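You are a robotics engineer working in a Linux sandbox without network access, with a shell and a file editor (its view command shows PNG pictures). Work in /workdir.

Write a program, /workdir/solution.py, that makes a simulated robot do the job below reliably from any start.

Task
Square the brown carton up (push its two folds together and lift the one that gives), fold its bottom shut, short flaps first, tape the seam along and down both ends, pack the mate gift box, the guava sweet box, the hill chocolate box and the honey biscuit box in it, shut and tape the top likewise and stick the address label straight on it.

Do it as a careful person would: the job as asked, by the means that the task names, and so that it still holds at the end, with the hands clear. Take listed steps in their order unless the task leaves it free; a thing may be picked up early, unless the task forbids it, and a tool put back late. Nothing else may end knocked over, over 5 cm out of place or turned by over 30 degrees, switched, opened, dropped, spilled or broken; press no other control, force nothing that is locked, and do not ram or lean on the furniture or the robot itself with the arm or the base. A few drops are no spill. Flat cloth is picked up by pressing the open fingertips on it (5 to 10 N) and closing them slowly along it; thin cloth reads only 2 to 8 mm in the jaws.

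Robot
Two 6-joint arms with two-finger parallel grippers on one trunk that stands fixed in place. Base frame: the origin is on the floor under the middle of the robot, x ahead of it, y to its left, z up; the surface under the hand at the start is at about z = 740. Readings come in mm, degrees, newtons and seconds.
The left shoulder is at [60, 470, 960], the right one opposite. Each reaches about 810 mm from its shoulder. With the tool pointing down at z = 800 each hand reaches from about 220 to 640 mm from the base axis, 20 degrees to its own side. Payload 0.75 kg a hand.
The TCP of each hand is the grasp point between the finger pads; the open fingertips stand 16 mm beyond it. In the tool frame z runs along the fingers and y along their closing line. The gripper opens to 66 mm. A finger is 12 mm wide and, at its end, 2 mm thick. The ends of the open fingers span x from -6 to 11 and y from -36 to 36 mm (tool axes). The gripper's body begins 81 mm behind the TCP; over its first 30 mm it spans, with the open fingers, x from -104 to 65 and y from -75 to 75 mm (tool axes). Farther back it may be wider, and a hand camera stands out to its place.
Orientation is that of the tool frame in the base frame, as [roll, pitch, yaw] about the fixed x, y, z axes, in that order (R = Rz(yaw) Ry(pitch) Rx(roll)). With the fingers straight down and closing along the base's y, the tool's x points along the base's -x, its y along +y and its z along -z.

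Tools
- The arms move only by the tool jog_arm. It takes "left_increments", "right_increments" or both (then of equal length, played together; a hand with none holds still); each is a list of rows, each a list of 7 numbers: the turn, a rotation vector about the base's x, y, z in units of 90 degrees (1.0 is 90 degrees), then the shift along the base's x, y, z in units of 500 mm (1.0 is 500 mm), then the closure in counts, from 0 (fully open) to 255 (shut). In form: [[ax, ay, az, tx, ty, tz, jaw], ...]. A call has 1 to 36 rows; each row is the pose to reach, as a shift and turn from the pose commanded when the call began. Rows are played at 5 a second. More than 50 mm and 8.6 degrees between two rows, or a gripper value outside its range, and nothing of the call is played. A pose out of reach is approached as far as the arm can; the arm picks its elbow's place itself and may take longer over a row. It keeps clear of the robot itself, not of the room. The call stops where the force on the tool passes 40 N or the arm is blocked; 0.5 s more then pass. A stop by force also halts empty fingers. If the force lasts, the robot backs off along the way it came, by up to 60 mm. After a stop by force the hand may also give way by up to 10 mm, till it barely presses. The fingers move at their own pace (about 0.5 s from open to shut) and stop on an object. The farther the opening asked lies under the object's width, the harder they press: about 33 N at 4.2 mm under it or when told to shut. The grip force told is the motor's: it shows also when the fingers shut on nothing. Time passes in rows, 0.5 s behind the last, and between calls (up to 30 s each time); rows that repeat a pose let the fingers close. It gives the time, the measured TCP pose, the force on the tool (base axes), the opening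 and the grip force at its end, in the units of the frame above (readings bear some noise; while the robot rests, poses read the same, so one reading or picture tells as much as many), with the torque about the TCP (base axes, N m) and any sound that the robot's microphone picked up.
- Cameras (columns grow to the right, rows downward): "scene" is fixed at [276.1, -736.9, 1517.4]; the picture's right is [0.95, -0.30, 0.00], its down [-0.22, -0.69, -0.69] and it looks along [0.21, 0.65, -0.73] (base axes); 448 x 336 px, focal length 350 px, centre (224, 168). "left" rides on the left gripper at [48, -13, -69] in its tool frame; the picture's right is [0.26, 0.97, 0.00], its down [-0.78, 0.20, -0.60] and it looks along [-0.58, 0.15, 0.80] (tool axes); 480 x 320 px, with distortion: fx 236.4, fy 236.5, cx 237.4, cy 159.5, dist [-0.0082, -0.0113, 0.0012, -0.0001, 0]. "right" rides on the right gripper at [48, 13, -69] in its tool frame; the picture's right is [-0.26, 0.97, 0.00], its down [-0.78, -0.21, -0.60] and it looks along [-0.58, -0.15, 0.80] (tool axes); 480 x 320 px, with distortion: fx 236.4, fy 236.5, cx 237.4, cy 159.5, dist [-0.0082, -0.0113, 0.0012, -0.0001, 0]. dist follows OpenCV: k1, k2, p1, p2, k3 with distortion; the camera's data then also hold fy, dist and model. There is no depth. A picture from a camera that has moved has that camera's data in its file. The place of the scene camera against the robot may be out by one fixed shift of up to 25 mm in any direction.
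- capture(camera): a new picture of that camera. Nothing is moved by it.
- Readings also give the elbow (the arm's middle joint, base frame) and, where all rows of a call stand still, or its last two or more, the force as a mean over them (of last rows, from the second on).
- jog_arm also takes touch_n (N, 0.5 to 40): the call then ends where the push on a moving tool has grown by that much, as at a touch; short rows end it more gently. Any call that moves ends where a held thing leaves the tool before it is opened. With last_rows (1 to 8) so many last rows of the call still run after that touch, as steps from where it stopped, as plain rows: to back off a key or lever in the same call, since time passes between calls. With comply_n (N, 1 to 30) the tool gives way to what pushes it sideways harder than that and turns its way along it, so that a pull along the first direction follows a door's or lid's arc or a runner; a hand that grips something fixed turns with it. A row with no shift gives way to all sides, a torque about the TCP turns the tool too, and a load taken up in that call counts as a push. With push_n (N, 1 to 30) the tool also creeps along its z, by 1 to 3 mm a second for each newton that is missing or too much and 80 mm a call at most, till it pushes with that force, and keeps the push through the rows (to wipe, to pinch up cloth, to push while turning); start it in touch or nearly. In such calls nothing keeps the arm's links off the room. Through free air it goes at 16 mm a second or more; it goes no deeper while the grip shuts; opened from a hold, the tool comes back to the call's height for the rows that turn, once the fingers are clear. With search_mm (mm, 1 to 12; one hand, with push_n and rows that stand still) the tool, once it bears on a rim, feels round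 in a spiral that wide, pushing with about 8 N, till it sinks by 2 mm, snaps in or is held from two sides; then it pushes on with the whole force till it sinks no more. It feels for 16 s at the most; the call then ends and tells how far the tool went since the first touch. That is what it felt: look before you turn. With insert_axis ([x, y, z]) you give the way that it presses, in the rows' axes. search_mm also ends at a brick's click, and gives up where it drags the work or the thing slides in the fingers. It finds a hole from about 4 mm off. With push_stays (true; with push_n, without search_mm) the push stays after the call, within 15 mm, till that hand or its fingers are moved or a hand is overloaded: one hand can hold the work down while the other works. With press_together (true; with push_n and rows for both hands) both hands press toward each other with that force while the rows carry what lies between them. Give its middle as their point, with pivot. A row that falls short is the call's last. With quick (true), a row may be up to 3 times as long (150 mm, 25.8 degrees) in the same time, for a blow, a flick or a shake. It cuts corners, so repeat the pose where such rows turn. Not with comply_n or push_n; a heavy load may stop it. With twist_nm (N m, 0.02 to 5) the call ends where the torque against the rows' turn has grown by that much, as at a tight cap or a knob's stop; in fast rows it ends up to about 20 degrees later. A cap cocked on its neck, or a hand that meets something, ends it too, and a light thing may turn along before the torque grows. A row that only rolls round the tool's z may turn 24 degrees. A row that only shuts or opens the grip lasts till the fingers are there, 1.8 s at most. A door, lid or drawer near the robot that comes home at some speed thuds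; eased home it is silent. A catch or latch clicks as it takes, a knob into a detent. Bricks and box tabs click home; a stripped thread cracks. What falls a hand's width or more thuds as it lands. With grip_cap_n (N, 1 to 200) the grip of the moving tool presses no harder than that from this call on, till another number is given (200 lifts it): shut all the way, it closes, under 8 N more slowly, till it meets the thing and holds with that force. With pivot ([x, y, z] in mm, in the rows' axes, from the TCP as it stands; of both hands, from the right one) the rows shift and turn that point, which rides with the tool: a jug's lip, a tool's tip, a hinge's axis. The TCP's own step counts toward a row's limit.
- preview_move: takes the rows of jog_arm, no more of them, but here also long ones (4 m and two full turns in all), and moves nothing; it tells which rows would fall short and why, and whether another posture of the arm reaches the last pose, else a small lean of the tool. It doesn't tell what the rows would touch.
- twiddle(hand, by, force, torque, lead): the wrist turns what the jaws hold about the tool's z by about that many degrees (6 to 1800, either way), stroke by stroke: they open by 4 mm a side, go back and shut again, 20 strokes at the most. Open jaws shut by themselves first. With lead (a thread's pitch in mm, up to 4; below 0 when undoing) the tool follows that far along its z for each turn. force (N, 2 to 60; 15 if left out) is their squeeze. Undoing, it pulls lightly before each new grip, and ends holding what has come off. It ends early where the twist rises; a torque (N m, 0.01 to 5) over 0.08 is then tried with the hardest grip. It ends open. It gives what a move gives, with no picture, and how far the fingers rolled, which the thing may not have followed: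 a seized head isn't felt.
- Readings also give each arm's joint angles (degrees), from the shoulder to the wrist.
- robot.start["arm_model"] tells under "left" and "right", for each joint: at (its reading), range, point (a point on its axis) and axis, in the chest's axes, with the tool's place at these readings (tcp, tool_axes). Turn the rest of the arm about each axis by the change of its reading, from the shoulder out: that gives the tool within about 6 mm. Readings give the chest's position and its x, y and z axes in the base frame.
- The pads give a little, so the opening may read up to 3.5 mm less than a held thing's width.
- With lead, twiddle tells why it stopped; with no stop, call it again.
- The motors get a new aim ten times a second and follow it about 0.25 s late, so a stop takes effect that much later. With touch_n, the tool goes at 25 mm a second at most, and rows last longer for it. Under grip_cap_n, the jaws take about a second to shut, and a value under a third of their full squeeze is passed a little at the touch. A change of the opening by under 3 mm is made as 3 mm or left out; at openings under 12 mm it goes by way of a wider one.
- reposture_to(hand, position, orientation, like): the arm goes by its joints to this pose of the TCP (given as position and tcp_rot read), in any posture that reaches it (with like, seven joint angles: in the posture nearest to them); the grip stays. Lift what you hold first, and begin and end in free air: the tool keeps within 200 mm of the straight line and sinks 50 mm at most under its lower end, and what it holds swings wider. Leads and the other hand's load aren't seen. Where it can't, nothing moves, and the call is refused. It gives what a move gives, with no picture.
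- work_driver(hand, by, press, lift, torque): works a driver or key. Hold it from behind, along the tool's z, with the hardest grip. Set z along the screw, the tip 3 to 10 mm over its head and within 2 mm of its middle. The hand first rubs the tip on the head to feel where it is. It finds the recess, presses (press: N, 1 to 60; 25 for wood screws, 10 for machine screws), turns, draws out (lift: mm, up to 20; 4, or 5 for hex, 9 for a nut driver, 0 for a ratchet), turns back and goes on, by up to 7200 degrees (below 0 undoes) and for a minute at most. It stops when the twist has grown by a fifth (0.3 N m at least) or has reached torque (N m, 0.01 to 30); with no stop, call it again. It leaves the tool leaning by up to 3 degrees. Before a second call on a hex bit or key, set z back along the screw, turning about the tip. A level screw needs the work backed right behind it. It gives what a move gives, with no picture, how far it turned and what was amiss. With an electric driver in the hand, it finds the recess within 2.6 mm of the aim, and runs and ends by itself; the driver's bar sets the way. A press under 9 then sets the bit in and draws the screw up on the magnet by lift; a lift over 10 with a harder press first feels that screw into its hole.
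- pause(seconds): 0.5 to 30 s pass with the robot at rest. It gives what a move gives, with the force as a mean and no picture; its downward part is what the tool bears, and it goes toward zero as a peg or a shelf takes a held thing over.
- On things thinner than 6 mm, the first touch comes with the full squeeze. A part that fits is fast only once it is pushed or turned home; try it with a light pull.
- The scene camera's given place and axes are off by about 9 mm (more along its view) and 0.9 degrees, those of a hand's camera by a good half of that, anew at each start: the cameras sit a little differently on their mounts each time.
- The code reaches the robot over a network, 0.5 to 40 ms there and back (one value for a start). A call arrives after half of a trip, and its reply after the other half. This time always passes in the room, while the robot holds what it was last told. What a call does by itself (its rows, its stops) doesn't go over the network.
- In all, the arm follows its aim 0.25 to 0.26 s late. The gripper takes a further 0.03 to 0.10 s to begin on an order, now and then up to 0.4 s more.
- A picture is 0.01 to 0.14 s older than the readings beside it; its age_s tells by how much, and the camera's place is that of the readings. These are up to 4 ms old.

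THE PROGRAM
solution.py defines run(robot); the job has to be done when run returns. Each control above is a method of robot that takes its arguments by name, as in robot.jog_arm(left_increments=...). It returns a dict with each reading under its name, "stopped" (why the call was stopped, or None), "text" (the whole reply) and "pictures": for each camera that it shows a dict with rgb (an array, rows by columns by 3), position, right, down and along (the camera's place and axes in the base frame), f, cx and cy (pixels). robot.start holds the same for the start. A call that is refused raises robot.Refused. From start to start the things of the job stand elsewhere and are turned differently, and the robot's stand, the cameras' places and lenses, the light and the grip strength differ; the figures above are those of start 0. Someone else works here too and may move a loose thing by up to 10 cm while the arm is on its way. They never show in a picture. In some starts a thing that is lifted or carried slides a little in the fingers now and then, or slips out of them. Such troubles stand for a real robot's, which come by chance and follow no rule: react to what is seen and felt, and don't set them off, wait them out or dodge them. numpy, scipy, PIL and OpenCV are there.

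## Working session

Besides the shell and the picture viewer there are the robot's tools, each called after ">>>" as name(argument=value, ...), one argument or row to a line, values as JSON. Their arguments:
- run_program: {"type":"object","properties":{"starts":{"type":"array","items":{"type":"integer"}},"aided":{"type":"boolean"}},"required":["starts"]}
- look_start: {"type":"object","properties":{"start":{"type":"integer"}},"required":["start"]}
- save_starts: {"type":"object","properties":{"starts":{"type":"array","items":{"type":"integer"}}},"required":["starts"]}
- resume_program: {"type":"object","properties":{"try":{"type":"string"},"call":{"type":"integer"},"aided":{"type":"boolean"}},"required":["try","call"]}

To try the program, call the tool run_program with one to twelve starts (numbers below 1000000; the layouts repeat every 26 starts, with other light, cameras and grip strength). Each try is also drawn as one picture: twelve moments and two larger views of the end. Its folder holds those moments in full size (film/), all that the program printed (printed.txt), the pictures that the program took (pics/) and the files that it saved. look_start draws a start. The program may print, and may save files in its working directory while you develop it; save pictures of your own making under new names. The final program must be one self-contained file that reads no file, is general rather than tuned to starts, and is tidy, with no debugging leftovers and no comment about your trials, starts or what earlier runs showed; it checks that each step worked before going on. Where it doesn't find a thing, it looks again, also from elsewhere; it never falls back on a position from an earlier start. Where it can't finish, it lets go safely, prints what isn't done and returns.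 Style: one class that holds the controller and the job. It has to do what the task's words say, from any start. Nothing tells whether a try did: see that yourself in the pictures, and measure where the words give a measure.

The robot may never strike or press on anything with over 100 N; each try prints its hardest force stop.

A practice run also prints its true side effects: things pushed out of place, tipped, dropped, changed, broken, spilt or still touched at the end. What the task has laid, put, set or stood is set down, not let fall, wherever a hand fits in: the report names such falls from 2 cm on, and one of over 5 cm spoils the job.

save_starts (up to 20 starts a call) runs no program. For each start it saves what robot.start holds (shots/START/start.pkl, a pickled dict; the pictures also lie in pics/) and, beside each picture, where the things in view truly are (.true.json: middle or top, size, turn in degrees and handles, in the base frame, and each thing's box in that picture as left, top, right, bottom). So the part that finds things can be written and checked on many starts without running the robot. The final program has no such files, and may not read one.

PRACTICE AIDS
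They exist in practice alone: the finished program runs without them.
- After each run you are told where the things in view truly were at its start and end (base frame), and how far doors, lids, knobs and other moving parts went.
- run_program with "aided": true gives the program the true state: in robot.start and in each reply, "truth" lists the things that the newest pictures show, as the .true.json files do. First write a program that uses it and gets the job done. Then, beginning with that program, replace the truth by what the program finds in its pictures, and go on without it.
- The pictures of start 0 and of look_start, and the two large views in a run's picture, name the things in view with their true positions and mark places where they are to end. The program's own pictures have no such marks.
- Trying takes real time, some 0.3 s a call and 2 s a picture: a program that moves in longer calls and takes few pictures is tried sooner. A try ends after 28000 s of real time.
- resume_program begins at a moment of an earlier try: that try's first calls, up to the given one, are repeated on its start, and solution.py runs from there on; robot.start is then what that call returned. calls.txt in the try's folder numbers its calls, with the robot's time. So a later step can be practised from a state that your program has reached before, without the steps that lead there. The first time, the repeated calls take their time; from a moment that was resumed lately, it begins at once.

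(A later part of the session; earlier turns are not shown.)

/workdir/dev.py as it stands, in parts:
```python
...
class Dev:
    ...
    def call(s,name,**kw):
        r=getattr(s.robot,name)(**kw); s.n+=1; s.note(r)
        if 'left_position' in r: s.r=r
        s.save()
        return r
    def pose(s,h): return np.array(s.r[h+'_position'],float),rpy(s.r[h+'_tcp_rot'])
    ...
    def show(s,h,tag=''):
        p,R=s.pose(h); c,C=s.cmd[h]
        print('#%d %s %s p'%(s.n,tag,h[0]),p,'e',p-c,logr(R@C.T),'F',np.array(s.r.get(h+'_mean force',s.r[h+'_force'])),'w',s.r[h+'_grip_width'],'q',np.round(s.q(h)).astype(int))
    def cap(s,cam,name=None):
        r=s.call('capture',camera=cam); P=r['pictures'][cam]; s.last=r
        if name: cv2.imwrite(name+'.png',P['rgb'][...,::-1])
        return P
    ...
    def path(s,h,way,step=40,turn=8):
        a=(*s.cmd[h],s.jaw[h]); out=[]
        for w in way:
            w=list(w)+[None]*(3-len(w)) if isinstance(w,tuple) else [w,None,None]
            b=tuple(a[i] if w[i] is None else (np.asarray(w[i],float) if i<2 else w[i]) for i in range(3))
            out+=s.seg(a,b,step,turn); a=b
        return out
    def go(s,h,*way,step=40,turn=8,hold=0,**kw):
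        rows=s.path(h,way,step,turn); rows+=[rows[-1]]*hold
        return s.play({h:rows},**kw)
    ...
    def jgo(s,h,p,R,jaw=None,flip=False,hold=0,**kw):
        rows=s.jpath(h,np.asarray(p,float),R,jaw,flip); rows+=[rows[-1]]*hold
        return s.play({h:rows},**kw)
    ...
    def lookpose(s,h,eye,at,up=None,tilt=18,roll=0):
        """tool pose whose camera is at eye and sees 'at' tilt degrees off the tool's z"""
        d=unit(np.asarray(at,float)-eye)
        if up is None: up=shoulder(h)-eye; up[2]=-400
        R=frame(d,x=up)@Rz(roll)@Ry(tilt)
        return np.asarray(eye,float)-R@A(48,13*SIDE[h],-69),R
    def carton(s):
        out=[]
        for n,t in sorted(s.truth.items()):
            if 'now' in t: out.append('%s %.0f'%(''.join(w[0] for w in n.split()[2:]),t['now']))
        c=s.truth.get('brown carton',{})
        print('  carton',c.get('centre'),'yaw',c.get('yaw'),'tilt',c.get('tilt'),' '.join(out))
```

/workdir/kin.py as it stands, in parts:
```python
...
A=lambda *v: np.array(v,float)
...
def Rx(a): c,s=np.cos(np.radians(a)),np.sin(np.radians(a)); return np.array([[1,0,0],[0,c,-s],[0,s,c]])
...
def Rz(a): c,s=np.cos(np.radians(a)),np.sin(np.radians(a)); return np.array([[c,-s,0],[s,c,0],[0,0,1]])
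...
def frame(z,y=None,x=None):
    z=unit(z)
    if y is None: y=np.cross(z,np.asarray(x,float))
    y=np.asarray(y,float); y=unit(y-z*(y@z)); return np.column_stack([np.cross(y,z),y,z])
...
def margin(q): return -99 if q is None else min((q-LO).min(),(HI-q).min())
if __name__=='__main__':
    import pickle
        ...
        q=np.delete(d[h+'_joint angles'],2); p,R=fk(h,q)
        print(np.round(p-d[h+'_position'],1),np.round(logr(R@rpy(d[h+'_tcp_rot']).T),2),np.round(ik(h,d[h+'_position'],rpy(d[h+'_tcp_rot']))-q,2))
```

View /workdir/view/a.png

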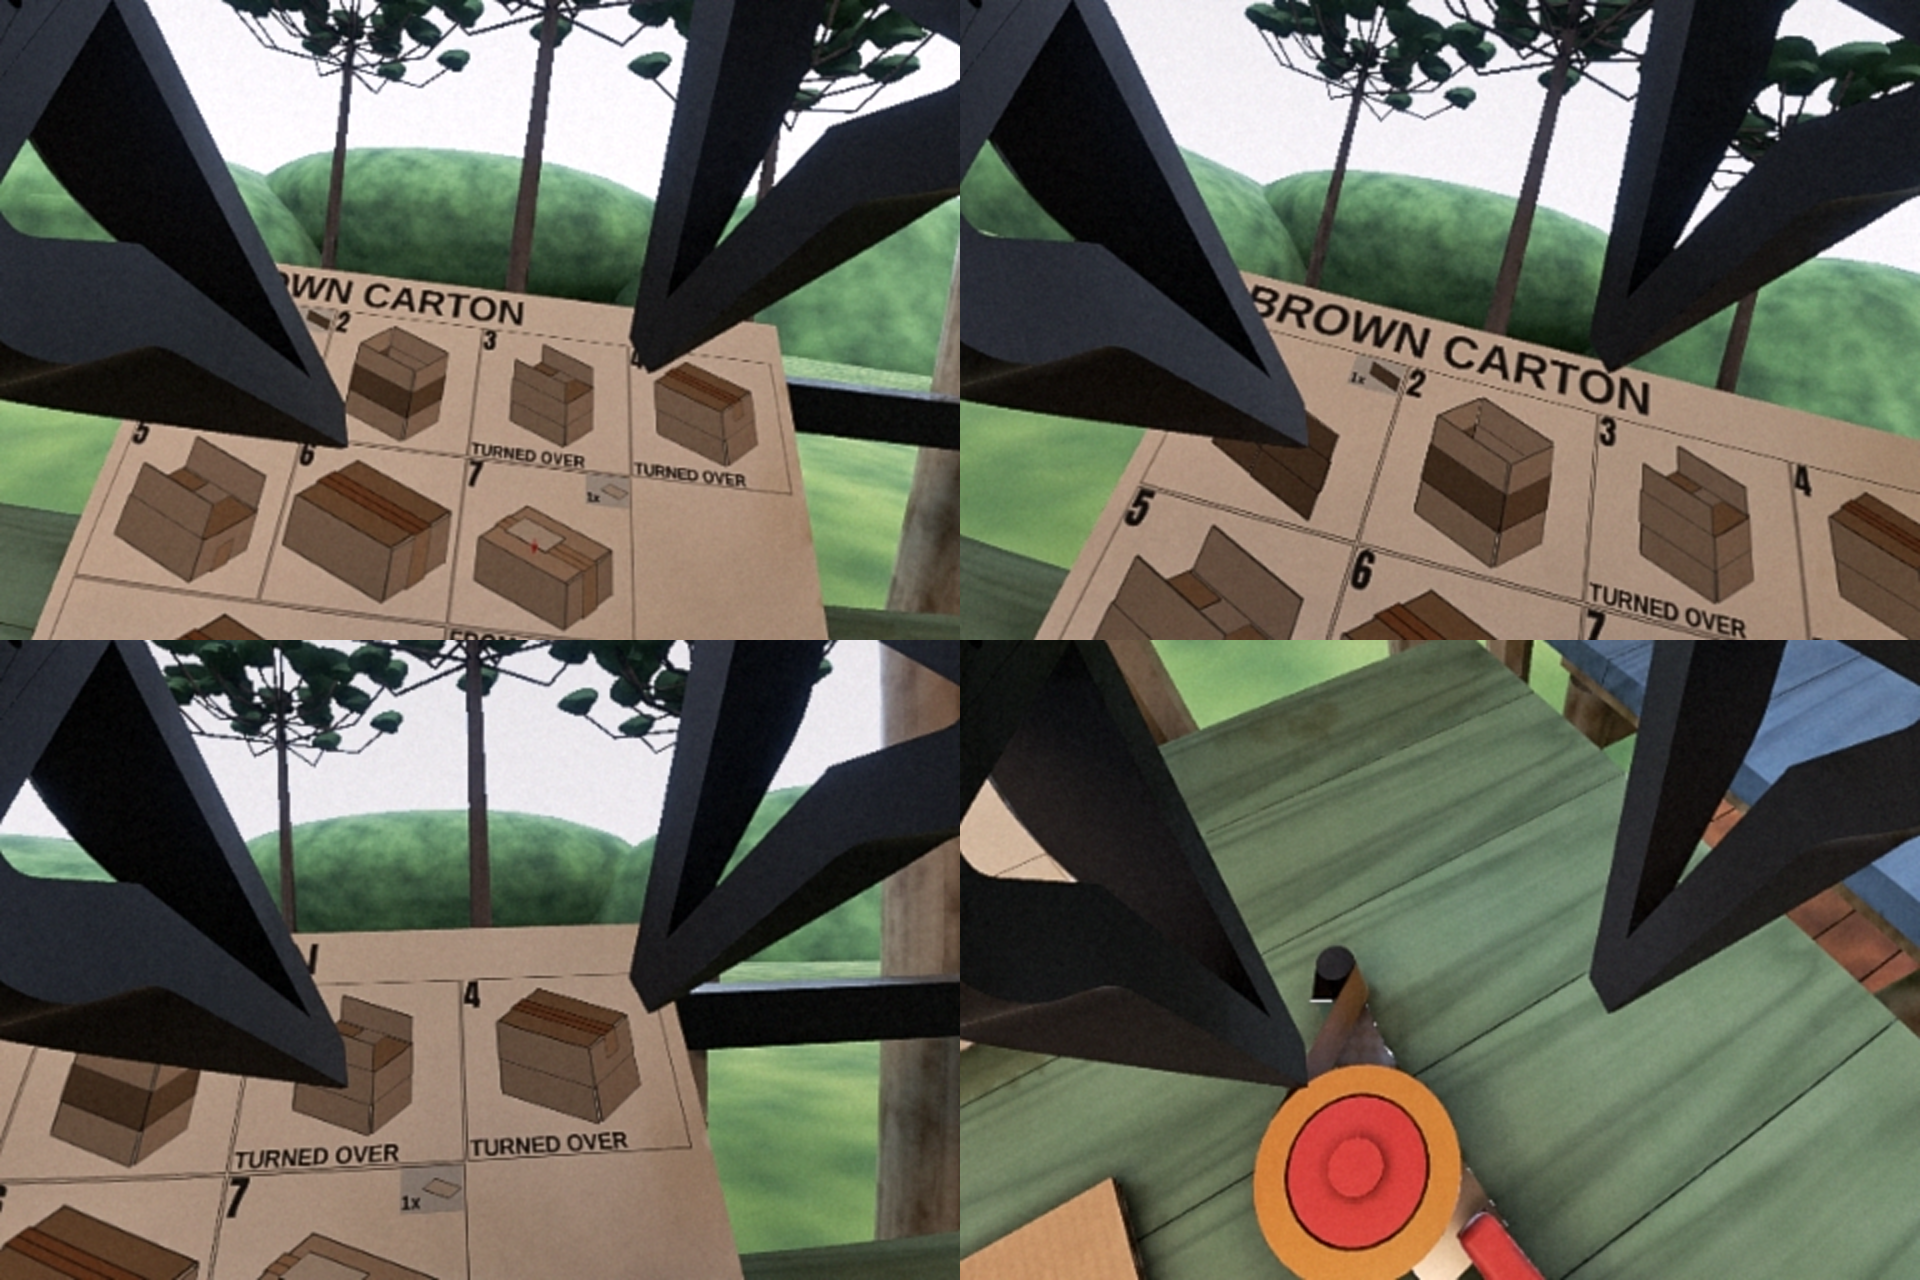

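View /workdir/view/b.png

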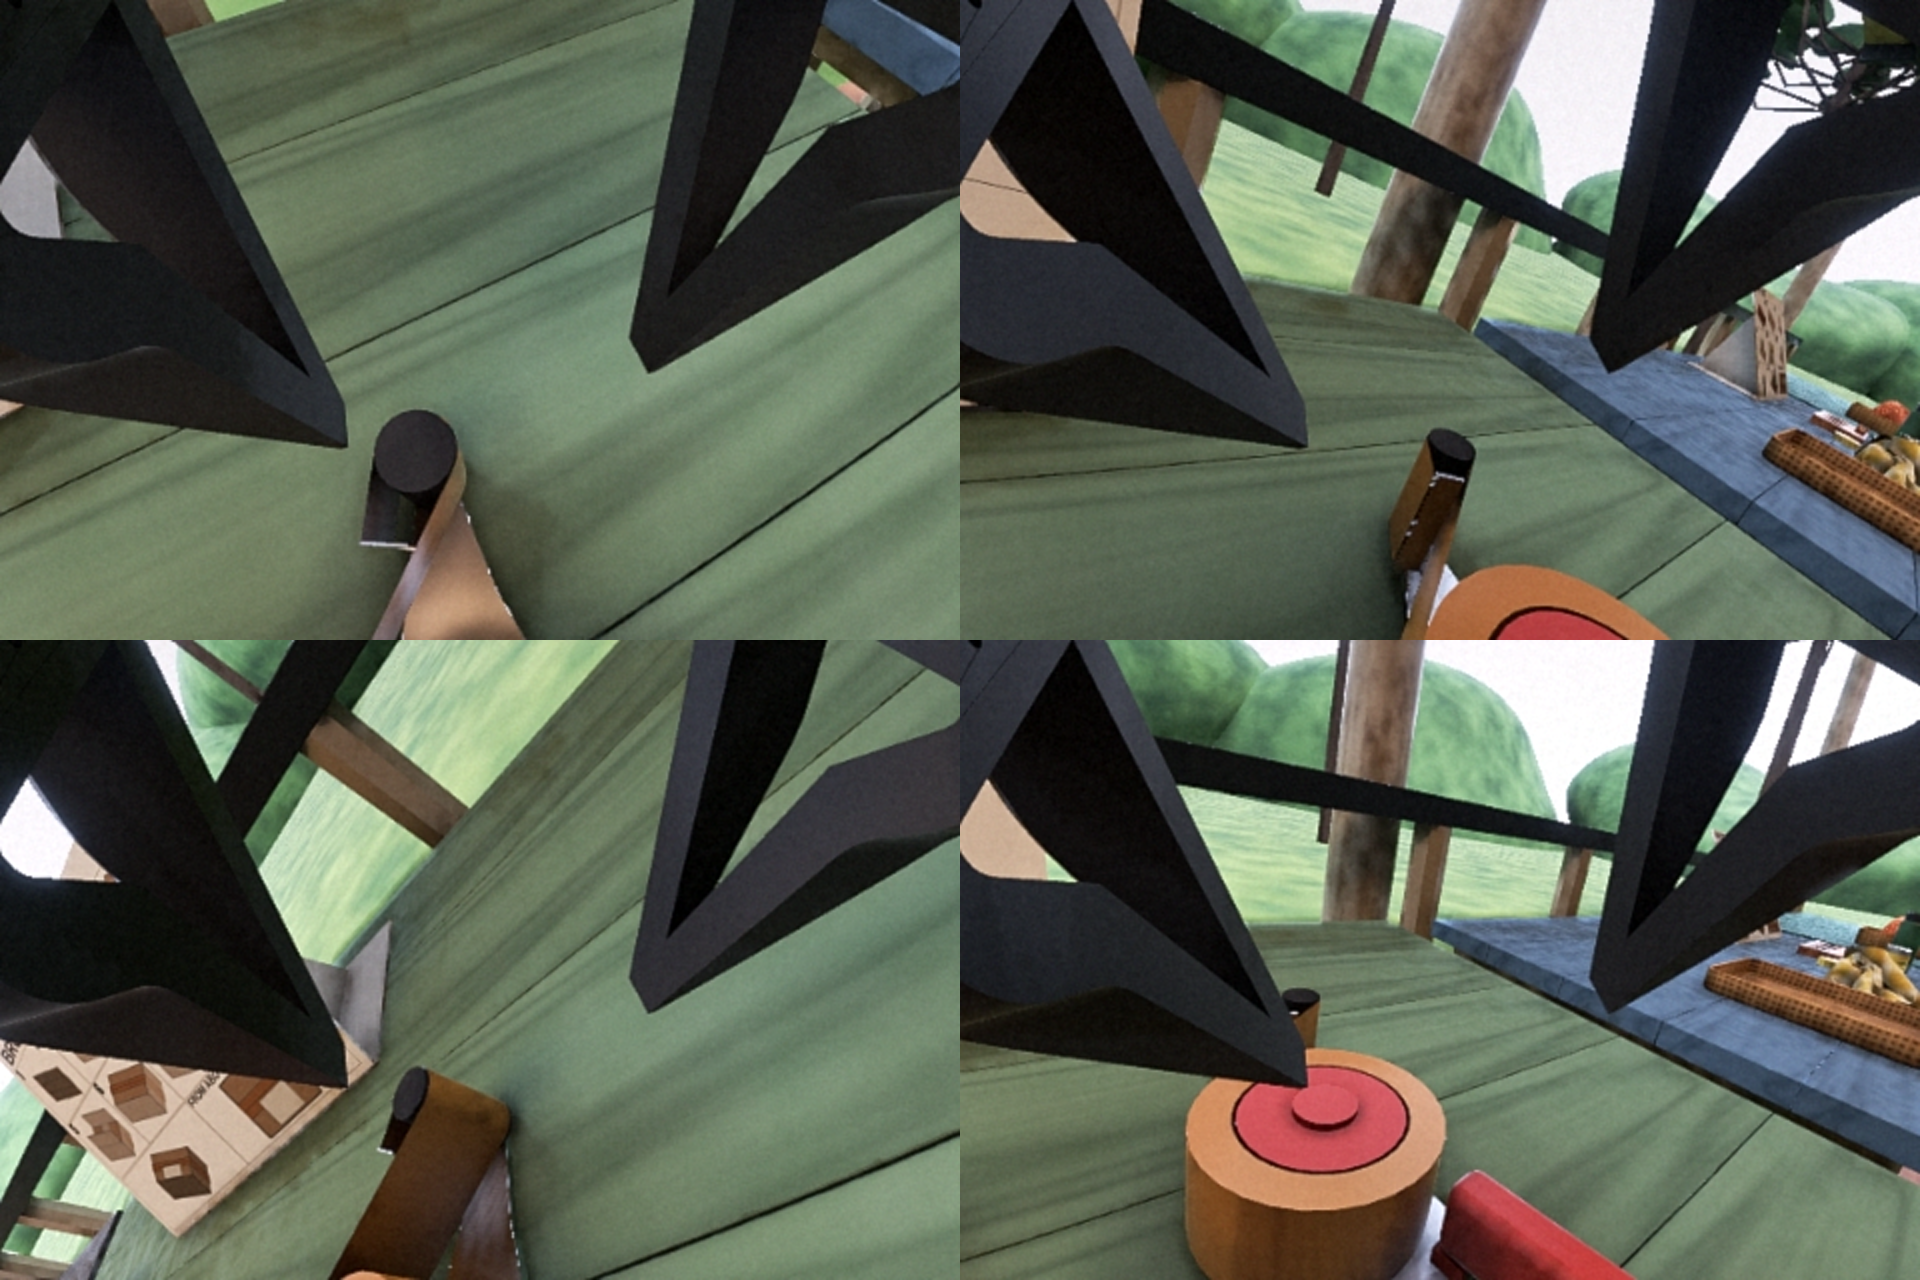

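```bash
cd /workdir; cat > solution.py <<'EOF'
import sys; sys.path.insert(0,'/workdir')
from dev import *
def run(robot):
    d=Dev(robot); h='right'
    L=[(A(540,-330,930),A(740,-330,790),None),(A(440,-610,1080),A(440,-610,770),None),(A(440,-610,1080),A(440,-610,770),A(0,1,0)),(A(585,-590,905),A(585,-590,770),A(0,1,0)),
       (A(480,-590,940),A(480,-590,770),A(0,1,0)),(A(370,-630,930),A(370,-630,770),A(0,1,0)),(A(470,-440,860),A(570,-590,770),None),(A(340,-460,860),A(380,-630,770),A(0,0,-1))]
    for k,(eye,at,up) in enumerate(L):
        p,R=d.lookpose(h,eye,at,up,tilt=20 if k<6 else 25)
        d.jgo(h,p,R,0,hold=1)
        d.cap(h,'v%d'%k)
    d.go(h,d.cmd[h][0]+A(0,0,150))
    h='left'
    L=[(A(480,130,1000),A(590,80,815),None),(A(430,130,900),A(560,80,800),A(0,0,-1)),(A(500,300,900),A(570,80,800),A(0,0,-1))]
    for k,(eye,at,up) in enumerate(L):
        p,R=d.lookpose(h,eye,at,up,tilt=22)
        d.jgo(h,p,R,0,hold=1)
        d.cap(h,'w%d'%k)
EOF
```

```text
(no output)
```

>>> run_program(
  starts=[0],
  aided=true,
)

```text
start 0: the program ran to its end; ended at 25 s after 23 calls; force stops 0; side effects: none; picture: runs/005_start0/film.png
truly, at the start (base frame, mm): brown carton middle [420.0, -165.0, 742.0], turned -90.0 degrees; mate gift box middle [330.0, 25.0, 760.0], turned 0.0 degrees; brown carton inside top [375.0, -165.0, 828.0], turned -90.0 degrees; guava sweet box middle [326.0, 167.0, 757.0], turned 131.0 degrees; hill chocolate box middle [481.0, 93.0, 753.0], turned -162.0 degrees; honey biscuit box middle [497.0, 194.0, 760.0], turned -89.0 degrees; address label middle [590.0, 80.0, 815.0], turned -90.0 degrees; brown carton left bottom flap middle [330.0, -130.0, 749.0], turned to 0.0 degrees (shut 90.0, open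 0.0); brown carton front bottom flap middle [326.0, -165.0, 742.0], turned to 0.0 degrees (shut 90.0, open 0.0); brown carton left wall middle [420.0, -130.0, 749.0], turned to 2.0 degrees (shut 90.0, open 0.0); label feeder middle [616.0, 80.0, 777.0], turned -90.0 degrees; brown carton back bottom flap middle [326.0, -335.0, 752.0], turned to 0.0 degrees (shut 90.0, open 0.0); brown carton left top flap middle [510.0, -130.0, 749.0], turned to 0.0 degrees (shut 90.0, open 0.0); brown carton front top flap middle [514.0, -165.0, 742.0], turned to 0.0 degrees (shut 90.0, open 0.0); brown carton back wall middle [420.0, -335.0, 752.0], turned to 178.0 degrees (shut 90.0, open 0.0); brown carton right bottom flap middle [330.0, -370.0, 745.0], turned to -0.0 degrees (shut 90.0, open 0.0)
truly, at the end (base frame, mm): brown carton middle [420.0, -165.0, 742.0], turned -90.0 degrees; mate gift box middle [330.0, 25.0, 760.0], turned 0.0 degrees; guava sweet box middle [326.0, 167.0, 757.0], turned 131.0 degrees; hill chocolate box middle [481.0, 93.0, 753.0], turned -162.0 degrees; honey biscuit box middle [497.0, 194.0, 760.0], turned -89.0 degrees; address label middle [590.0, 80.0, 815.0], turned -90.0 degrees; label feeder middle [616.0, 80.0, 777.0], turned -90.0 degrees; red tape gun middle [444.0, -606.0, 769.0], turned 10.0 degrees; brown carton right wall middle [420.0, -370.0, 745.0], turned to 2.0 degrees (shut 90.0, open 0.0); brown carton back bottom flap middle [326.0, -335.0, 752.0], turned to 0.0 degrees (shut 90.0, open 0.0); brown carton back wall middle [420.0, -335.0, 752.0], turned to 178.0 degrees (shut 90.0, open 0.0); brown carton back top flap middle [514.0, -335.0, 752.0], turned to 0.0 degrees (shut 90.0, open 0.0); brown carton left top flap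 middle [510.0, -130.0, 749.0], turned to 0.0 degrees (shut 90.0, open 0.0); brown carton left wall middle [420.0, -130.0, 749.0], turned to 2.0 degrees (shut 90.0, open 0.0); brown carton front top flap middle [514.0, -165.0, 742.0], turned to 0.0 degrees (shut 90.0, open 0.0); brown carton left bottom flap middle [330.0, -130.0, 749.0], turned to 0.0 degrees (shut 90.0, open 0.0)
truly, parts that move: brown carton left bottom flap turns from 90 (shut) to 0 (open) degrees: 0 at the start, 0 to 0 on the way, 0 at the end; brown carton front bottom flap turns from 90 (shut) to 0 (open) degrees: 0 at the start, 0 to 0 on the way, 0 at the end; brown carton left wall turns from 90 (shut) to 0 (open) degrees: 2 at the start, 2 to 2 on the way, 2 at the end; brown carton back bottom flap turns from 90 (shut) to 0 (open) degrees: 0 at the start, 0 to 0 on the way, 0 at the end; brown carton left top flap turns from 90 (shut) to 0 (open) degrees: 0 at the start, 0 to 0 on the way, 0 at the end; brown carton front top flap turns from 90 (shut) to 0 (open) degrees: 0 at the start, 0 to 0 on the way, 0 at the end; brown carton back wall turns from 90 (shut) to 0 (open) degrees: 178 at the start, 178 to 178 on the way, 178 at the end; brown carton right bottom flap turns from 90 (shut) to 0 (open) degrees: -0 at the start, -0 to -0 on the way, -0 at the end
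#1  r p [ 619.  -338.3  905.3] e [-1.3 -0.5  2.3] [1.  0.7 0.3] F [0.6 1.2 2.5] w 66.0 q [ 18  29  86 -24  35  23]
#3  r p [ 453.9 -629.1  996.3] e [-1.8  0.5 -2.4] [ 1.3  0.7 -0.8] F [-5.4  3.2 -4.2] w 66.0 q [-22  29  63   0 109  -1]
#5  r p [ 427.7 -631.6  995.2] e [ 0.7 -0.1 -3.5] [ 0.1  0.4 -0.1] F [ 7.  -4.   1.2] w 66.0 q [-32  16  84  17  92  57]
#7  r p [ 566.8 -611.   823.3] e [-5.2  0.5 -0.4] [-0.3  0.2 -0.2] F [-8.5  2.4  1.1] w 66.0 q [-22  49  61  18  79  63]
#9  r p [ 465.  -608.3  853.4] e [-2.   3.2 -5.3] [ 0.   0.7 -0.4] F [ 6.2 -3.9 -1. ] w 66.0 q [-27  29  91  19  70  56]
#11  r p [ 354.4 -648.5  848. ] e [-2.6  3.  -0.7] [ 0.3  0.1 -0.7] F [ 5.1 -4.2 -2.6] w 66.0 q [-40  19 111  17  65  41]
#13  r p [ 509.4 -510.4  841.2] e [-5.5 -0.9  0.9] [0.7 0.5 0.6] F [-5.  -1.5  2.5] w 66.0 q [ 13  32 100 -53  62  71]
#15  r p [ 343.5 -540.7  839. ] e [-2.2  0.3  4.2] [-0.6  0.2  0.9] F [ 5.6  2.  -2.9] w 66.0 q [ 11   8 140 -57  47 133]
#17  r p [ 342.7 -541.1  983.3] e [-3.  -0.1 -1.5] [-0.8  0.5  0.8] F [ 0.  -0.4 -3. ] w 66.0 q [ 11 -14 128 -41  70 103]
#18  l p [539.9 112.5 940. ] e [-0.5  0.1 -2.8] [-0.7  1.   0. ] F [-0.1  0.3  1.7] w 66.0 q [39 49 37 -6 85  4]
#20  l p [503.8 119.  854.4] e [ -3.2   4.7 -13. ] [ 0.4  1.3 -0.4] F [ 6.6 -6.6 -3. ] w 66.0 q [ 42  32  89 -20  31  35]
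#22  l p [534.2 226.6 875.4] e [-3.2  1.4 -9.1] [-0.3  2.3 -0.3] F [ 8.1 -2.7 -2.9] w 66.0 q [ 14  31  94  56  47 -95]
```

```bash
cd /workdir; cat > vw.py <<'EOF'
import sys,cv2,numpy as np,glob
# usage: vw.py run cols scale name1 name2 ...   (names ending with ~ are turned by 180)
def main(run,cols,scale,names,out='view/a.png'):
    R=glob.glob('/workdir/runs/%03d_*'%int(run))[0]+'/'
    fs=[]
    for n in names:
        fl=n.endswith('~'); n=n.rstrip('~')
        fs+=[(f,fl) for f in sorted(glob.glob(R+n+'.png'))]
    ims=[]
    for f,fl in fs:
        i=cv2.imread(f)
        if fl: i=np.ascontiguousarray(i[::-1,::-1])
        i=cv2.resize(i,None,fx=scale,fy=scale,interpolation=cv2.INTER_CUBIC if scale>1 else cv2.INTER_AREA)
        cv2.putText(i,f.split('/')[-1][:-4],(3,14),cv2.FONT_HERSHEY_SIMPLEX,0.5,(0,255,255),1); ims.append(i)
    h=max(i.shape[0] for i in ims); w=max(i.shape[1] for i in ims)
    M=np.zeros(((len(ims)+cols-1)//cols*h,cols*w,3),np.uint8)
    for k,i in enumerate(ims):
        r,c=divmod(k,cols); M[r*h:r*h+i.shape[0],c*w:c*w+i.shape[1]]=i
    cv2.imwrite(out,M)
if __name__=='__main__': main(sys.argv[1],int(sys.argv[2]),float(sys.argv[3]),sys.argv[4:])
EOF
python3 vw.py 5 4 1 'v*~' 'w*~'
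```

```text
(no output)
```

View /workdir/view/a.png

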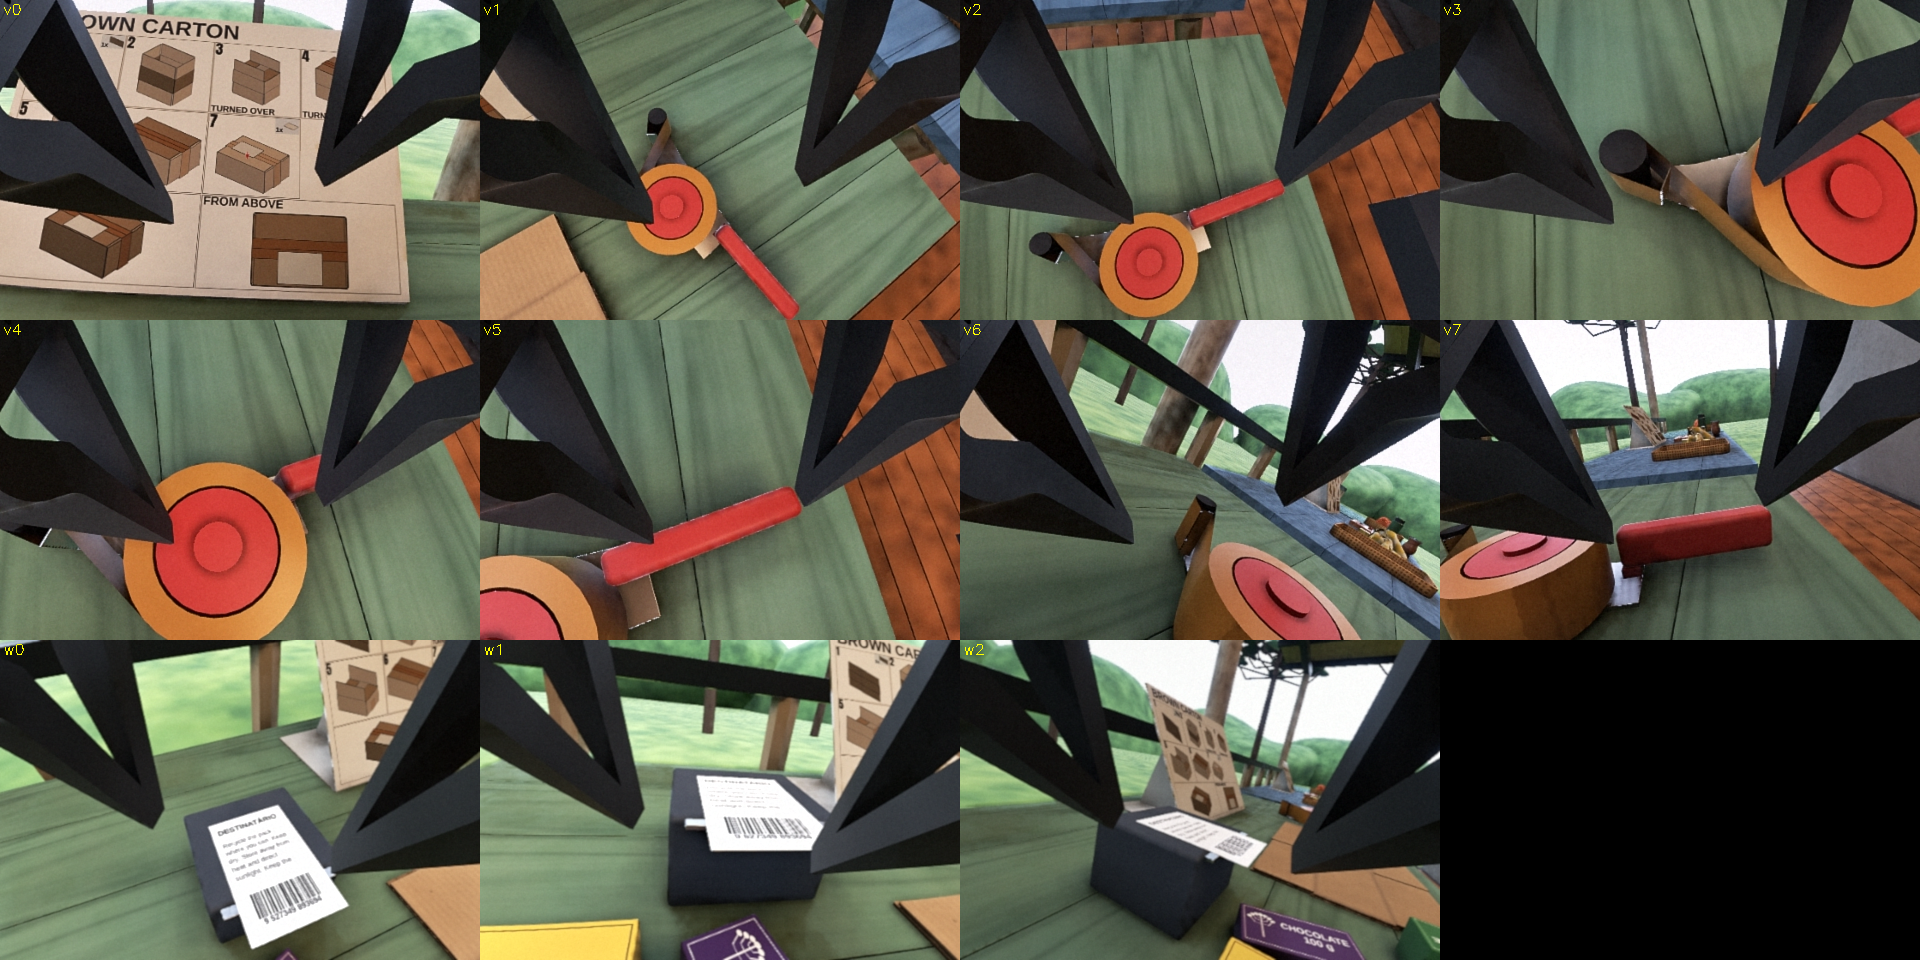

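```bash
cd /workdir; cat > cam.py <<'EOF'
import json,glob,cv2,numpy as np
def load(path):
    P=json.load(open(path[:-4]+'.json')); P['rgb']=cv2.imread(path)[...,::-1].copy()
    for k in ('position','right','down','along'): P[k]=np.array(P[k],float)
    return P
def pics(run,pat='*'):
    return [load(f) for f in sorted(glob.glob('/workdir/runs/%03d_*/pics/%s.png'%(run,pat)))]
def K(P): return np.array([[P['f'],0,P['cx']],[0,P.get('fy',P['f']),P['cy']],[0,0,1]])
def D(P): return np.array(P.get('dist',np.zeros(5)),float)
def Rc(P): return np.column_stack([P['right'],P['down'],P['along']])
def proj(P,pts):
    pts=np.asarray(pts,float); c=(pts.reshape(-1,3)-P['position'])@Rc(P)
    z=np.maximum(c[:,2],1e-3); x,y=c[:,0]/z,c[:,1]/z; k1,k2,p1,p2,k3=D(P); r=np.minimum(x*x+y*y,2.5)
    g=1+k1*r+k2*r*r+k3*r**3
    xd=x*g+2*p1*x*y+p2*(r+2*x*x); yd=y*g+p1*(r+2*y*y)+2*p2*x*y
    k=K(P); return np.stack([k[0,0]*xd+k[0,2],k[1,1]*yd+k[1,2]],-1).reshape(pts.shape[:-1]+(2,))
def ray(P,uv):
    uv=np.asarray(uv,float); n=cv2.undistortPoints(uv.reshape(-1,1,2),K(P),D(P)).reshape(-1,2)
    return (np.column_stack([n,np.ones(len(n))])@Rc(P).T).reshape(uv.shape[:-1]+(3,))
def onz(P,uv,z):
    d=ray(P,uv); return P['position']+d*((z-P['position'][2])/d[...,2])[...,None]
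def ortho(P,o,ex,ey,xr,yr,s=2):
    xs=np.arange(xr[0],xr[1],1/s); ys=np.arange(yr[1],yr[0],-1/s)
    G=np.asarray(o,float)+xs[None,:,None]*np.asarray(ex,float)+ys[:,None,None]*np.asarray(ey,float)
    uv=proj(P,G).astype(np.float32)
    return cv2.remap(P['rgb'],uv[...,0],uv[...,1],cv2.INTER_CUBIC)
def grid(im,xr,yr,s,step=20):
    im=im.copy()
    for x in range(int(np.ceil(xr[0]/step))*step,int(xr[1]),step):
        u=int((x-xr[0])*s); im[:,u]=im[:,u]//2+100; cv2.putText(im,str(x),(u+1,10),0,0.35,(255,255,0),1)
    for y in range(int(np.ceil(yr[0]/step))*step+step,int(yr[1]),step):
        v=int((yr[1]-y)*s); im[v]=im[v]//2+100; cv2.putText(im,str(y),(1,v-1),0,0.35,(255,255,0),1)
    return im
def save(n,im): cv2.imwrite('/workdir/view/'+n+'.png',np.ascontiguousarray(im[...,::-1]))
EOF
python3 - <<'EOF'
from cam import *
from kin import *
P=pics(5,'*right')
ex=Rz(10)@X; ey=Rz(10)@Y
xr=(-180,180); yr=(-80,80)
ims=[grid(ortho(P[k],A(444,-606,z),ex,ey,xr,yr,2.5),xr,yr,2.5) for k,z in ((2,796),(3,796),(4,796),(5,796),(6,786))]
P4=pics(4,'*right'); ims.append(grid(ortho(P4[5],A(444,-606,796),ex,ey,xr,yr,2.5),xr,yr,2.5))
save('a',np.vstack([np.hstack(ims[i:i+2]) for i in (0,2,4)]))
EOF
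```

```text
(no output)
```

View /workdir/view/a.png

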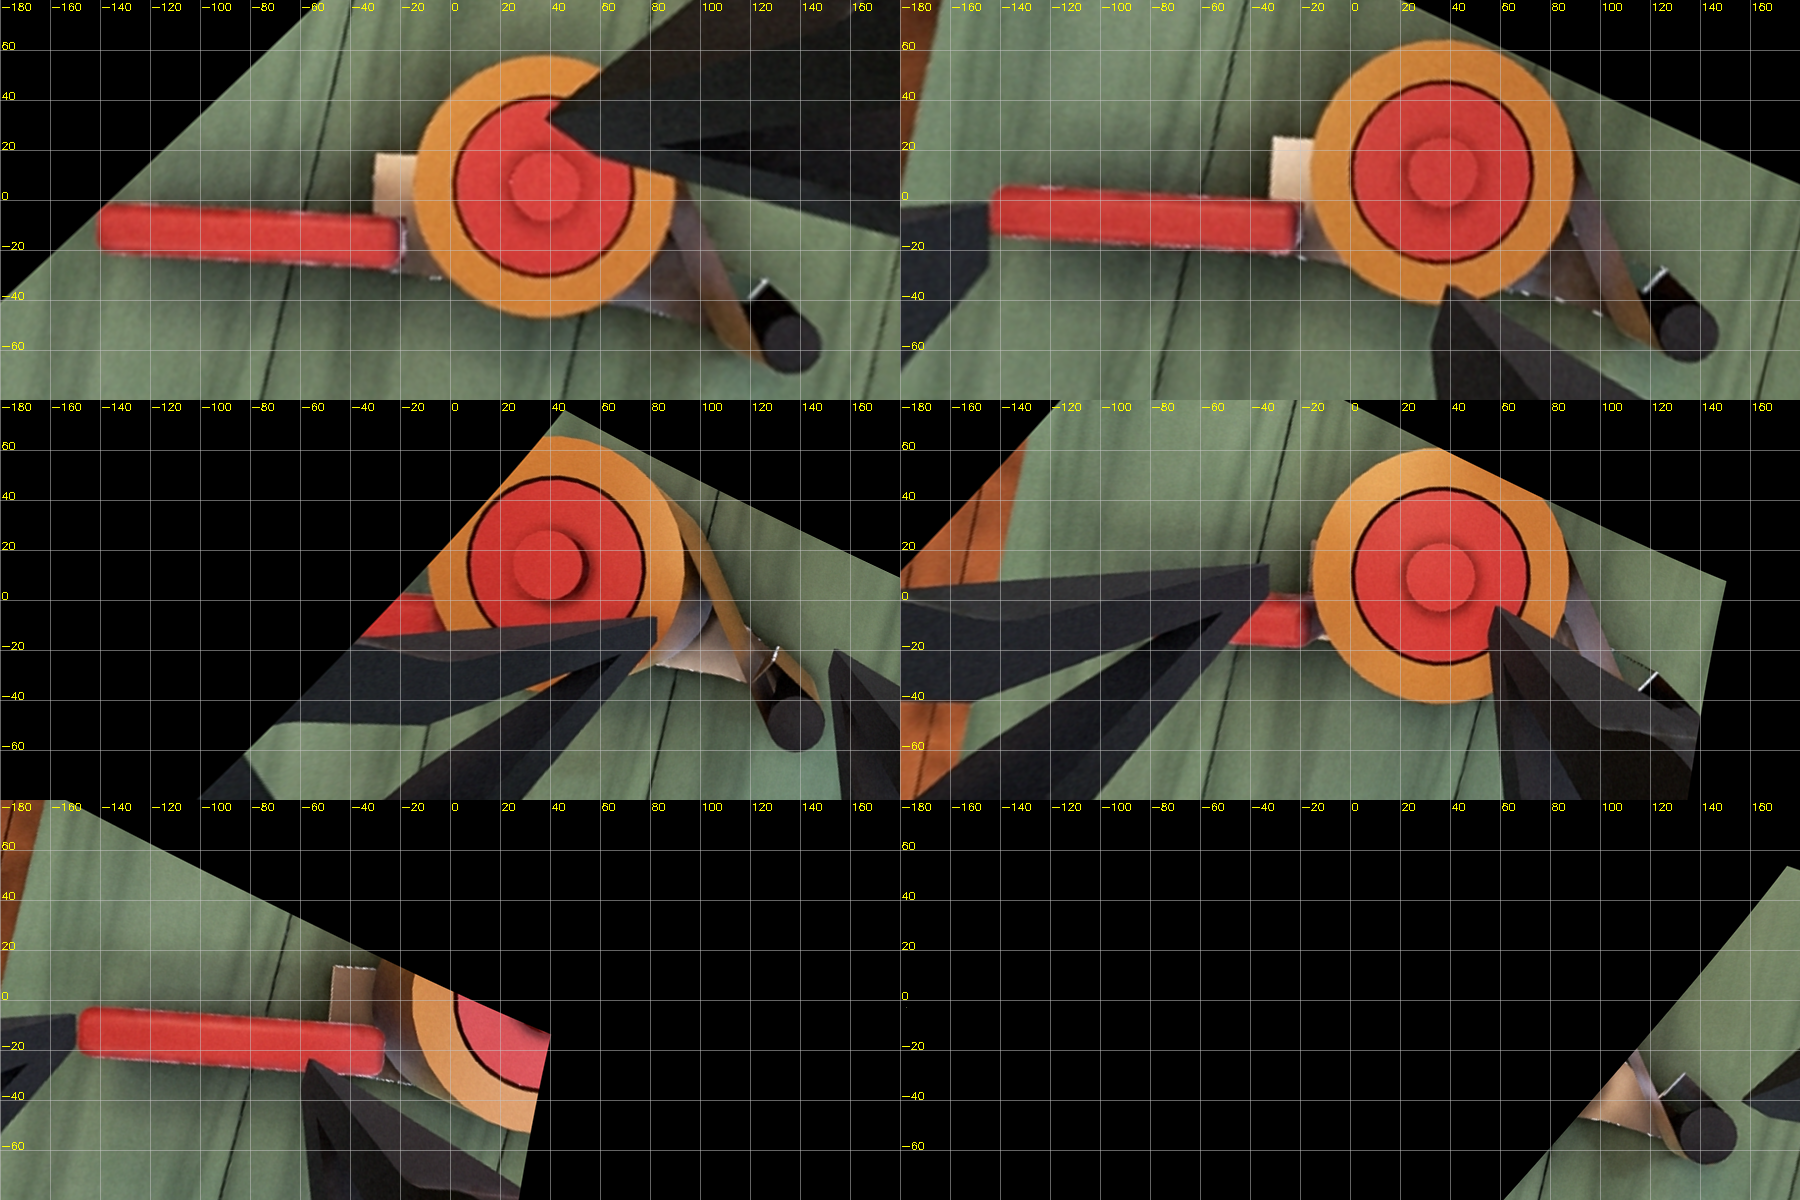

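```bash
cd /workdir; cat > solution.py <<'EOF'
import sys; sys.path.insert(0,'/workdir')
from dev import *
def run(robot):
    d=Dev(robot)
    p,R=d.lookpose('right',A(350,-230,1040),A(350,100,1040),A(0,0,-1),tilt=25)
    d.jgo('right',p,R,0,hold=1)
    for k,(yaw,j) in enumerate([(0,0),(-90,0),(-90,255),(0,255)]):
        d.jgo('left',A(350,100,960),Rz(yaw)@frame(-Z,Y),j,hold=2)
        d.cap('right','g%d'%k)
    d.cap('left','g4')
    # squaring
    RL=frame(A(0,-np.sin(np.radians(42)),-np.cos(np.radians(42))),Y)
    RR=frame(A(0,np.sin(np.radians(30)),-np.cos(np.radians(30))),Y)
    tipL=A(0,0,16); tipR=A(0,-33,16)
    d.jgo('right',A(420,-470,800)-RR@tipR,RR,0,hold=1)
    d.jgo('left',A(420,-32,800)-RL@tipL,RL,255,hold=1)
    d.go('left',A(420,-32,760)-RL@tipL,hold=1)
    d.go('left',A(420,-32,730)-RL@tipL,step=5,touch_n=5)
    print('tipL',d.pose('left')[0]+d.pose('left')[1]@tipL)
    d.go('right',A(420,-470,760)-RR@tipR,hold=1)
    d.go('right',A(420,-470,730)-RR@tipR,step=5,touch_n=5)
    print('tipR',d.pose('right')[0]+d.pose('right')[1]@tipR)
    d.cap('scene','s0'); d.carton()
    d.go('right',d.cmd['right'][0]+A(0,30,1),step=4,hold=2)
    d.cap('scene','s1'); d.carton(); d.cap('right','r1')
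    p0=d.cmd['right'][0]+RR@tipR
    for k,phi in enumerate((15,30,50,70,90)):
        a=np.radians(phi); Rk=Rx(min(15,phi/2))@RR
        d.go('right',(p0+A(0,170*(1-np.cos(a)),170*np.sin(a))-Rk@tipR,Rk),step=8,hold=2)
        d.show('left')
        d.cap('scene','s%d'%(k+2)); d.carton()
    d.go('right',d.cmd['right'][0]+A(0,-120,60),step=8,hold=2)
    d.cap('scene','s7'); d.carton()
    d.call('pause',seconds=5)
    d.cap('scene','s8'); d.carton()
EOF
```

```text
(no output)
```

>>> run_program(
  starts=[0],
  aided=true,
)

```text
start 0: the program ran to its end; ended at 49 s after 34 calls; force stops 0; side effects: none; picture: runs/006_start0/film.png
truly, at the start (base frame, mm): brown carton middle [420.0, -165.0, 742.0], turned -90.0 degrees; mate gift box middle [330.0, 25.0, 760.0], turned 0.0 degrees; brown carton inside top [375.0, -165.0, 828.0], turned -90.0 degrees; guava sweet box middle [326.0, 167.0, 757.0], turned 131.0 degrees; hill chocolate box middle [481.0, 93.0, 753.0], turned -162.0 degrees; honey biscuit box middle [497.0, 194.0, 760.0], turned -89.0 degrees; address label middle [590.0, 80.0, 815.0], turned -90.0 degrees; brown carton left bottom flap middle [330.0, -130.0, 749.0], turned to 0.0 degrees (shut 90.0, open 0.0); brown carton front bottom flap middle [326.0, -165.0, 742.0], turned to 0.0 degrees (shut 90.0, open 0.0); brown carton left wall middle [420.0, -130.0, 749.0], turned to 2.0 degrees (shut 90.0, open 0.0); label feeder middle [616.0, 80.0, 777.0], turned -90.0 degrees; brown carton back bottom flap middle [326.0, -335.0, 752.0], turned to 0.0 degrees (shut 90.0, open 0.0); brown carton left top flap middle [510.0, -130.0, 749.0], turned to 0.0 degrees (shut 90.0, open 0.0); brown carton front top flap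 middle [514.0, -165.0, 742.0], turned to 0.0 degrees (shut 90.0, open 0.0); brown carton back wall middle [420.0, -335.0, 752.0], turned to 178.0 degrees (shut 90.0, open 0.0); brown carton right bottom flap middle [330.0, -370.0, 745.0], turned to -0.0 degrees (shut 90.0, open 0.0)
truly, at the end (base frame, mm): brown carton middle [423.0, -150.0, 742.0], turned -91.0 degrees; mate gift box middle [330.0, 25.0, 760.0], turned 0.0 degrees; brown carton inside top [378.0, -149.0, 829.0], turned -91.0 degrees; guava sweet box middle [326.0, 167.0, 757.0], turned 131.0 degrees; hill chocolate box middle [482.0, 92.0, 753.0], turned -162.0 degrees; honey biscuit box middle [497.0, 194.0, 760.0], turned -89.0 degrees; address label middle [590.0, 80.0, 815.0], turned -90.0 degrees; brown carton left wall middle [423.0, -114.0, 749.0], turned to 2.0 degrees (shut 90.0, open 0.0); brown carton left bottom flap middle [334.0, -113.0, 748.0], turned to 0.4 degrees (shut 90.0, open 0.0); brown carton left top flap middle [513.0, -115.0, 748.0], turned to 0.4 degrees (shut 90.0, open 0.0); brown carton front bottom flap middle [329.0, -149.0, 742.0], turned to -0.0 degrees (shut 90.0, open 0.0); brown carton front top flap middle [517.0, -151.0, 742.0], turned to -0.0 degrees (shut 90.0, open 0.0); label feeder middle [616.0, 80.0, 777.0], turned -90.0 degrees; brown carton back wall middle [421.0, -319.0, 752.0], turned to 178.0 degrees (shut 90.0, open 0.0); brown carton right wall middle [421.0, -355.0, 745.0], turned to 2.0 degrees (shut 90.0, open 0.0); brown carton back bottom flap middle [327.0, -318.0, 751.0], turned to 0.4 degrees (shut 90.0, open 0.0)
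truly, parts that move: brown carton left bottom flap turns from 90 (shut) to 0 (open) degrees: 0 at the start, 0 to 0.4 on the way, 0.4 at the end; brown carton front bottom flap turns from 90 (shut) to 0 (open) degrees: 0 at the start, 0 to 0 on the way, -0 at the end; brown carton left wall turns from 90 (shut) to 0 (open) degrees: 2 at the start, 2 to 2 on the way, 2 at the end; brown carton back bottom flap turns from 90 (shut) to 0 (open) degrees: 0 at the start, 0 to 0.4 on the way, 0.4 at the end; brown carton left top flap turns from 90 (shut) to 0 (open) degrees: 0 at the start, 0 to 0.4 on the way, 0.4 at the end; brown carton front top flap turns from 90 (shut) to 0 (open) degrees: 0 at the start, 0 to 0 on the way, -0 at the end; brown carton back wall turns from 90 (shut) to 0 (open) degrees: 178 at the start, 178 to 178 on the way, 178 at the end; brown carton right bottom flap turns from 90 (shut) to 0 (open) degrees: -0 at the start, -0.1 to -0 on the way, -0.1 at the end
w 65.7 q [-13  29 117  42  50 -45]
tipR [ 419.4 -468.   742.6]
  carton [420.0, -165.0, 742.0] yaw -90.0 tilt 0 bbf 0 btf 0 bw 178 fbf 0 ftf 0 lbf 0 ltf 0 lw 2 rbf -0 rw 2
#18  r p [ 419.1 -424.2  773.5] e [ 0.  -6.2 -0.8] [-0.3  0.4 -0.3] F [ 3.8 -4.   0. ] w 66.0 q [ -9  29 118  43  48 -42]
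  carton [420.0, -155.0, 742.0] yaw -90.0 tilt 0 bbf 0 btf 0 bw 178 fbf 0 ftf 0 lbf 0 ltf 0 lw 2 rbf -0 rw 2
#21  r p [ 414.1 -418.6  814.4] e [-5.  -2.3 -6.3] [-0.3  1.2  0.1] F [-0.5 -1.9 -5. ] w 66.0 q [-11  24 117  45  57 -42]
#21  l p [414.6 -18.4 762. ] e [0.3 0.4 0.1] [-0.   0.1  0.1] F [0.3 0.5 0.7] w 0.0 q [45 51 79 60 33 -2]
  carton [418.0, -146.0, 752.0] yaw -91.0 tilt 5 bbf 0 btf 0 bw 178 fbf 0 ftf 0 lbf 0 ltf 0 lw 2 rbf -0 rtf -0 rw 2
#23  r p [ 416.  -404.8  857.4] e [-3.1 -1.  -6.2] [-0.1  1.3 -0.4] F [ 1.1 -1.2 -4.3] w 66.0 q [-12  21 116  49  66 -42]
#23  l p [415.3 -18.  762.2] e [1.  0.8 0.3] [-0.   0.1  0.1] F [-0.1  1.   1. ] w 0.0 q [45 51 79 60 33 -2]
  carton [419.0, -144.0, 767.0] yaw -91.0 tilt 12 bbf 0 btf 0 bw 178 fbf 0 ftf 0 lbf 0 ltf 0 lw 2 rbf -0 rtf -0 rw 2
#25  r p [ 416.3 -368.8  901.6] e [-2.8 -3.  -7.2] [-0.2  1.2 -0.4] F [-0.2 -1.7 -4.3] w 66.0 q [ -6  14 116  49  67 -33]
#25  l p [415.8 -17.7 762.4] e [1.5 1.1 0.5] [-0.1  0.1  0.2] F [-0.1  0.9  0.9] w 0.0 q [45 51 79 60 33 -2]
  carton [420.0, -139.0, 784.0] yaw -91.0 tilt 21 bbf 0 btf 0 bw 178 fbf 0 ftf 0 lbf 0 ltf 0 lw 2 rbf -0 rtf -0 rw 2
#27  r p [ 416.4 -318.5  929.7] e [-2.7 -3.8 -8.6] [-0.5  1.3 -0.2] F [ 0.2 -1.6 -4. ] w 66.0 q [  2  11 114  50  66 -24]
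#27  l p [416.4 -17.7 762.6] e [2.1 1.1 0.7] [-0.1  0.1  0.2] F [0.4 0.4 0.6] w 0.0 q [45 51 79 60 33 -2]
  carton [420.0, -132.0, 799.0] yaw -90.0 tilt 29 bbf 0 btf 0 bw 178 fbf 0 ftf 0 lbf 0 ltf 0 lw 2 rbf -0 rtf -0 rw 2
#29  r p [ 432.7 -287.   948.5] e [ 13.6 -30.4  -0.1] [-1.1 -0.7 -3.5] F [ -1.9 -15.9   7.1] w 66.0 q [  7   9 111  51  61 -17]
#29  l p [419.8 -13.6 762.4] e [5.5 5.2 0.5] [-0.   0.2  0.5] F [-0.5  4.9  3.8] w 0.0 q [44 51 79 60 33 -2]
  carton [426.0, -123.0, 807.0] yaw -89.0 tilt 33 bbf 0 btf 0 bw 178 fbf 0 ftf 0 lbf 0 ltf 0 lw 2 rbf -0 rtf -0 rw 2
#31  r p [ 418.5 -374.9 1001.6] e [-0.6  1.7 -7. ] [ 0.1  1.6 -0.3] F [ 0.5  0.6 -3.4] w 66.0 q [ -7   5 107  45  81 -19]
  carton [423.0, -150.0, 742.0] yaw -91.0 tilt 0 bbf 0 btf 0 bw 178 fbf -0 ftf -0 lbf 0 ltf 0 lw 2 rbf -0 rtf -0 rw 2
  carton [423.0, -150.0, 742.0] yaw -91.0 tilt 0 bbf 0 btf 0 bw 178 fbf -0 ftf -0 lbf 0 ltf 0 lw 2 rbf -0 rtf -0 rw 2
```

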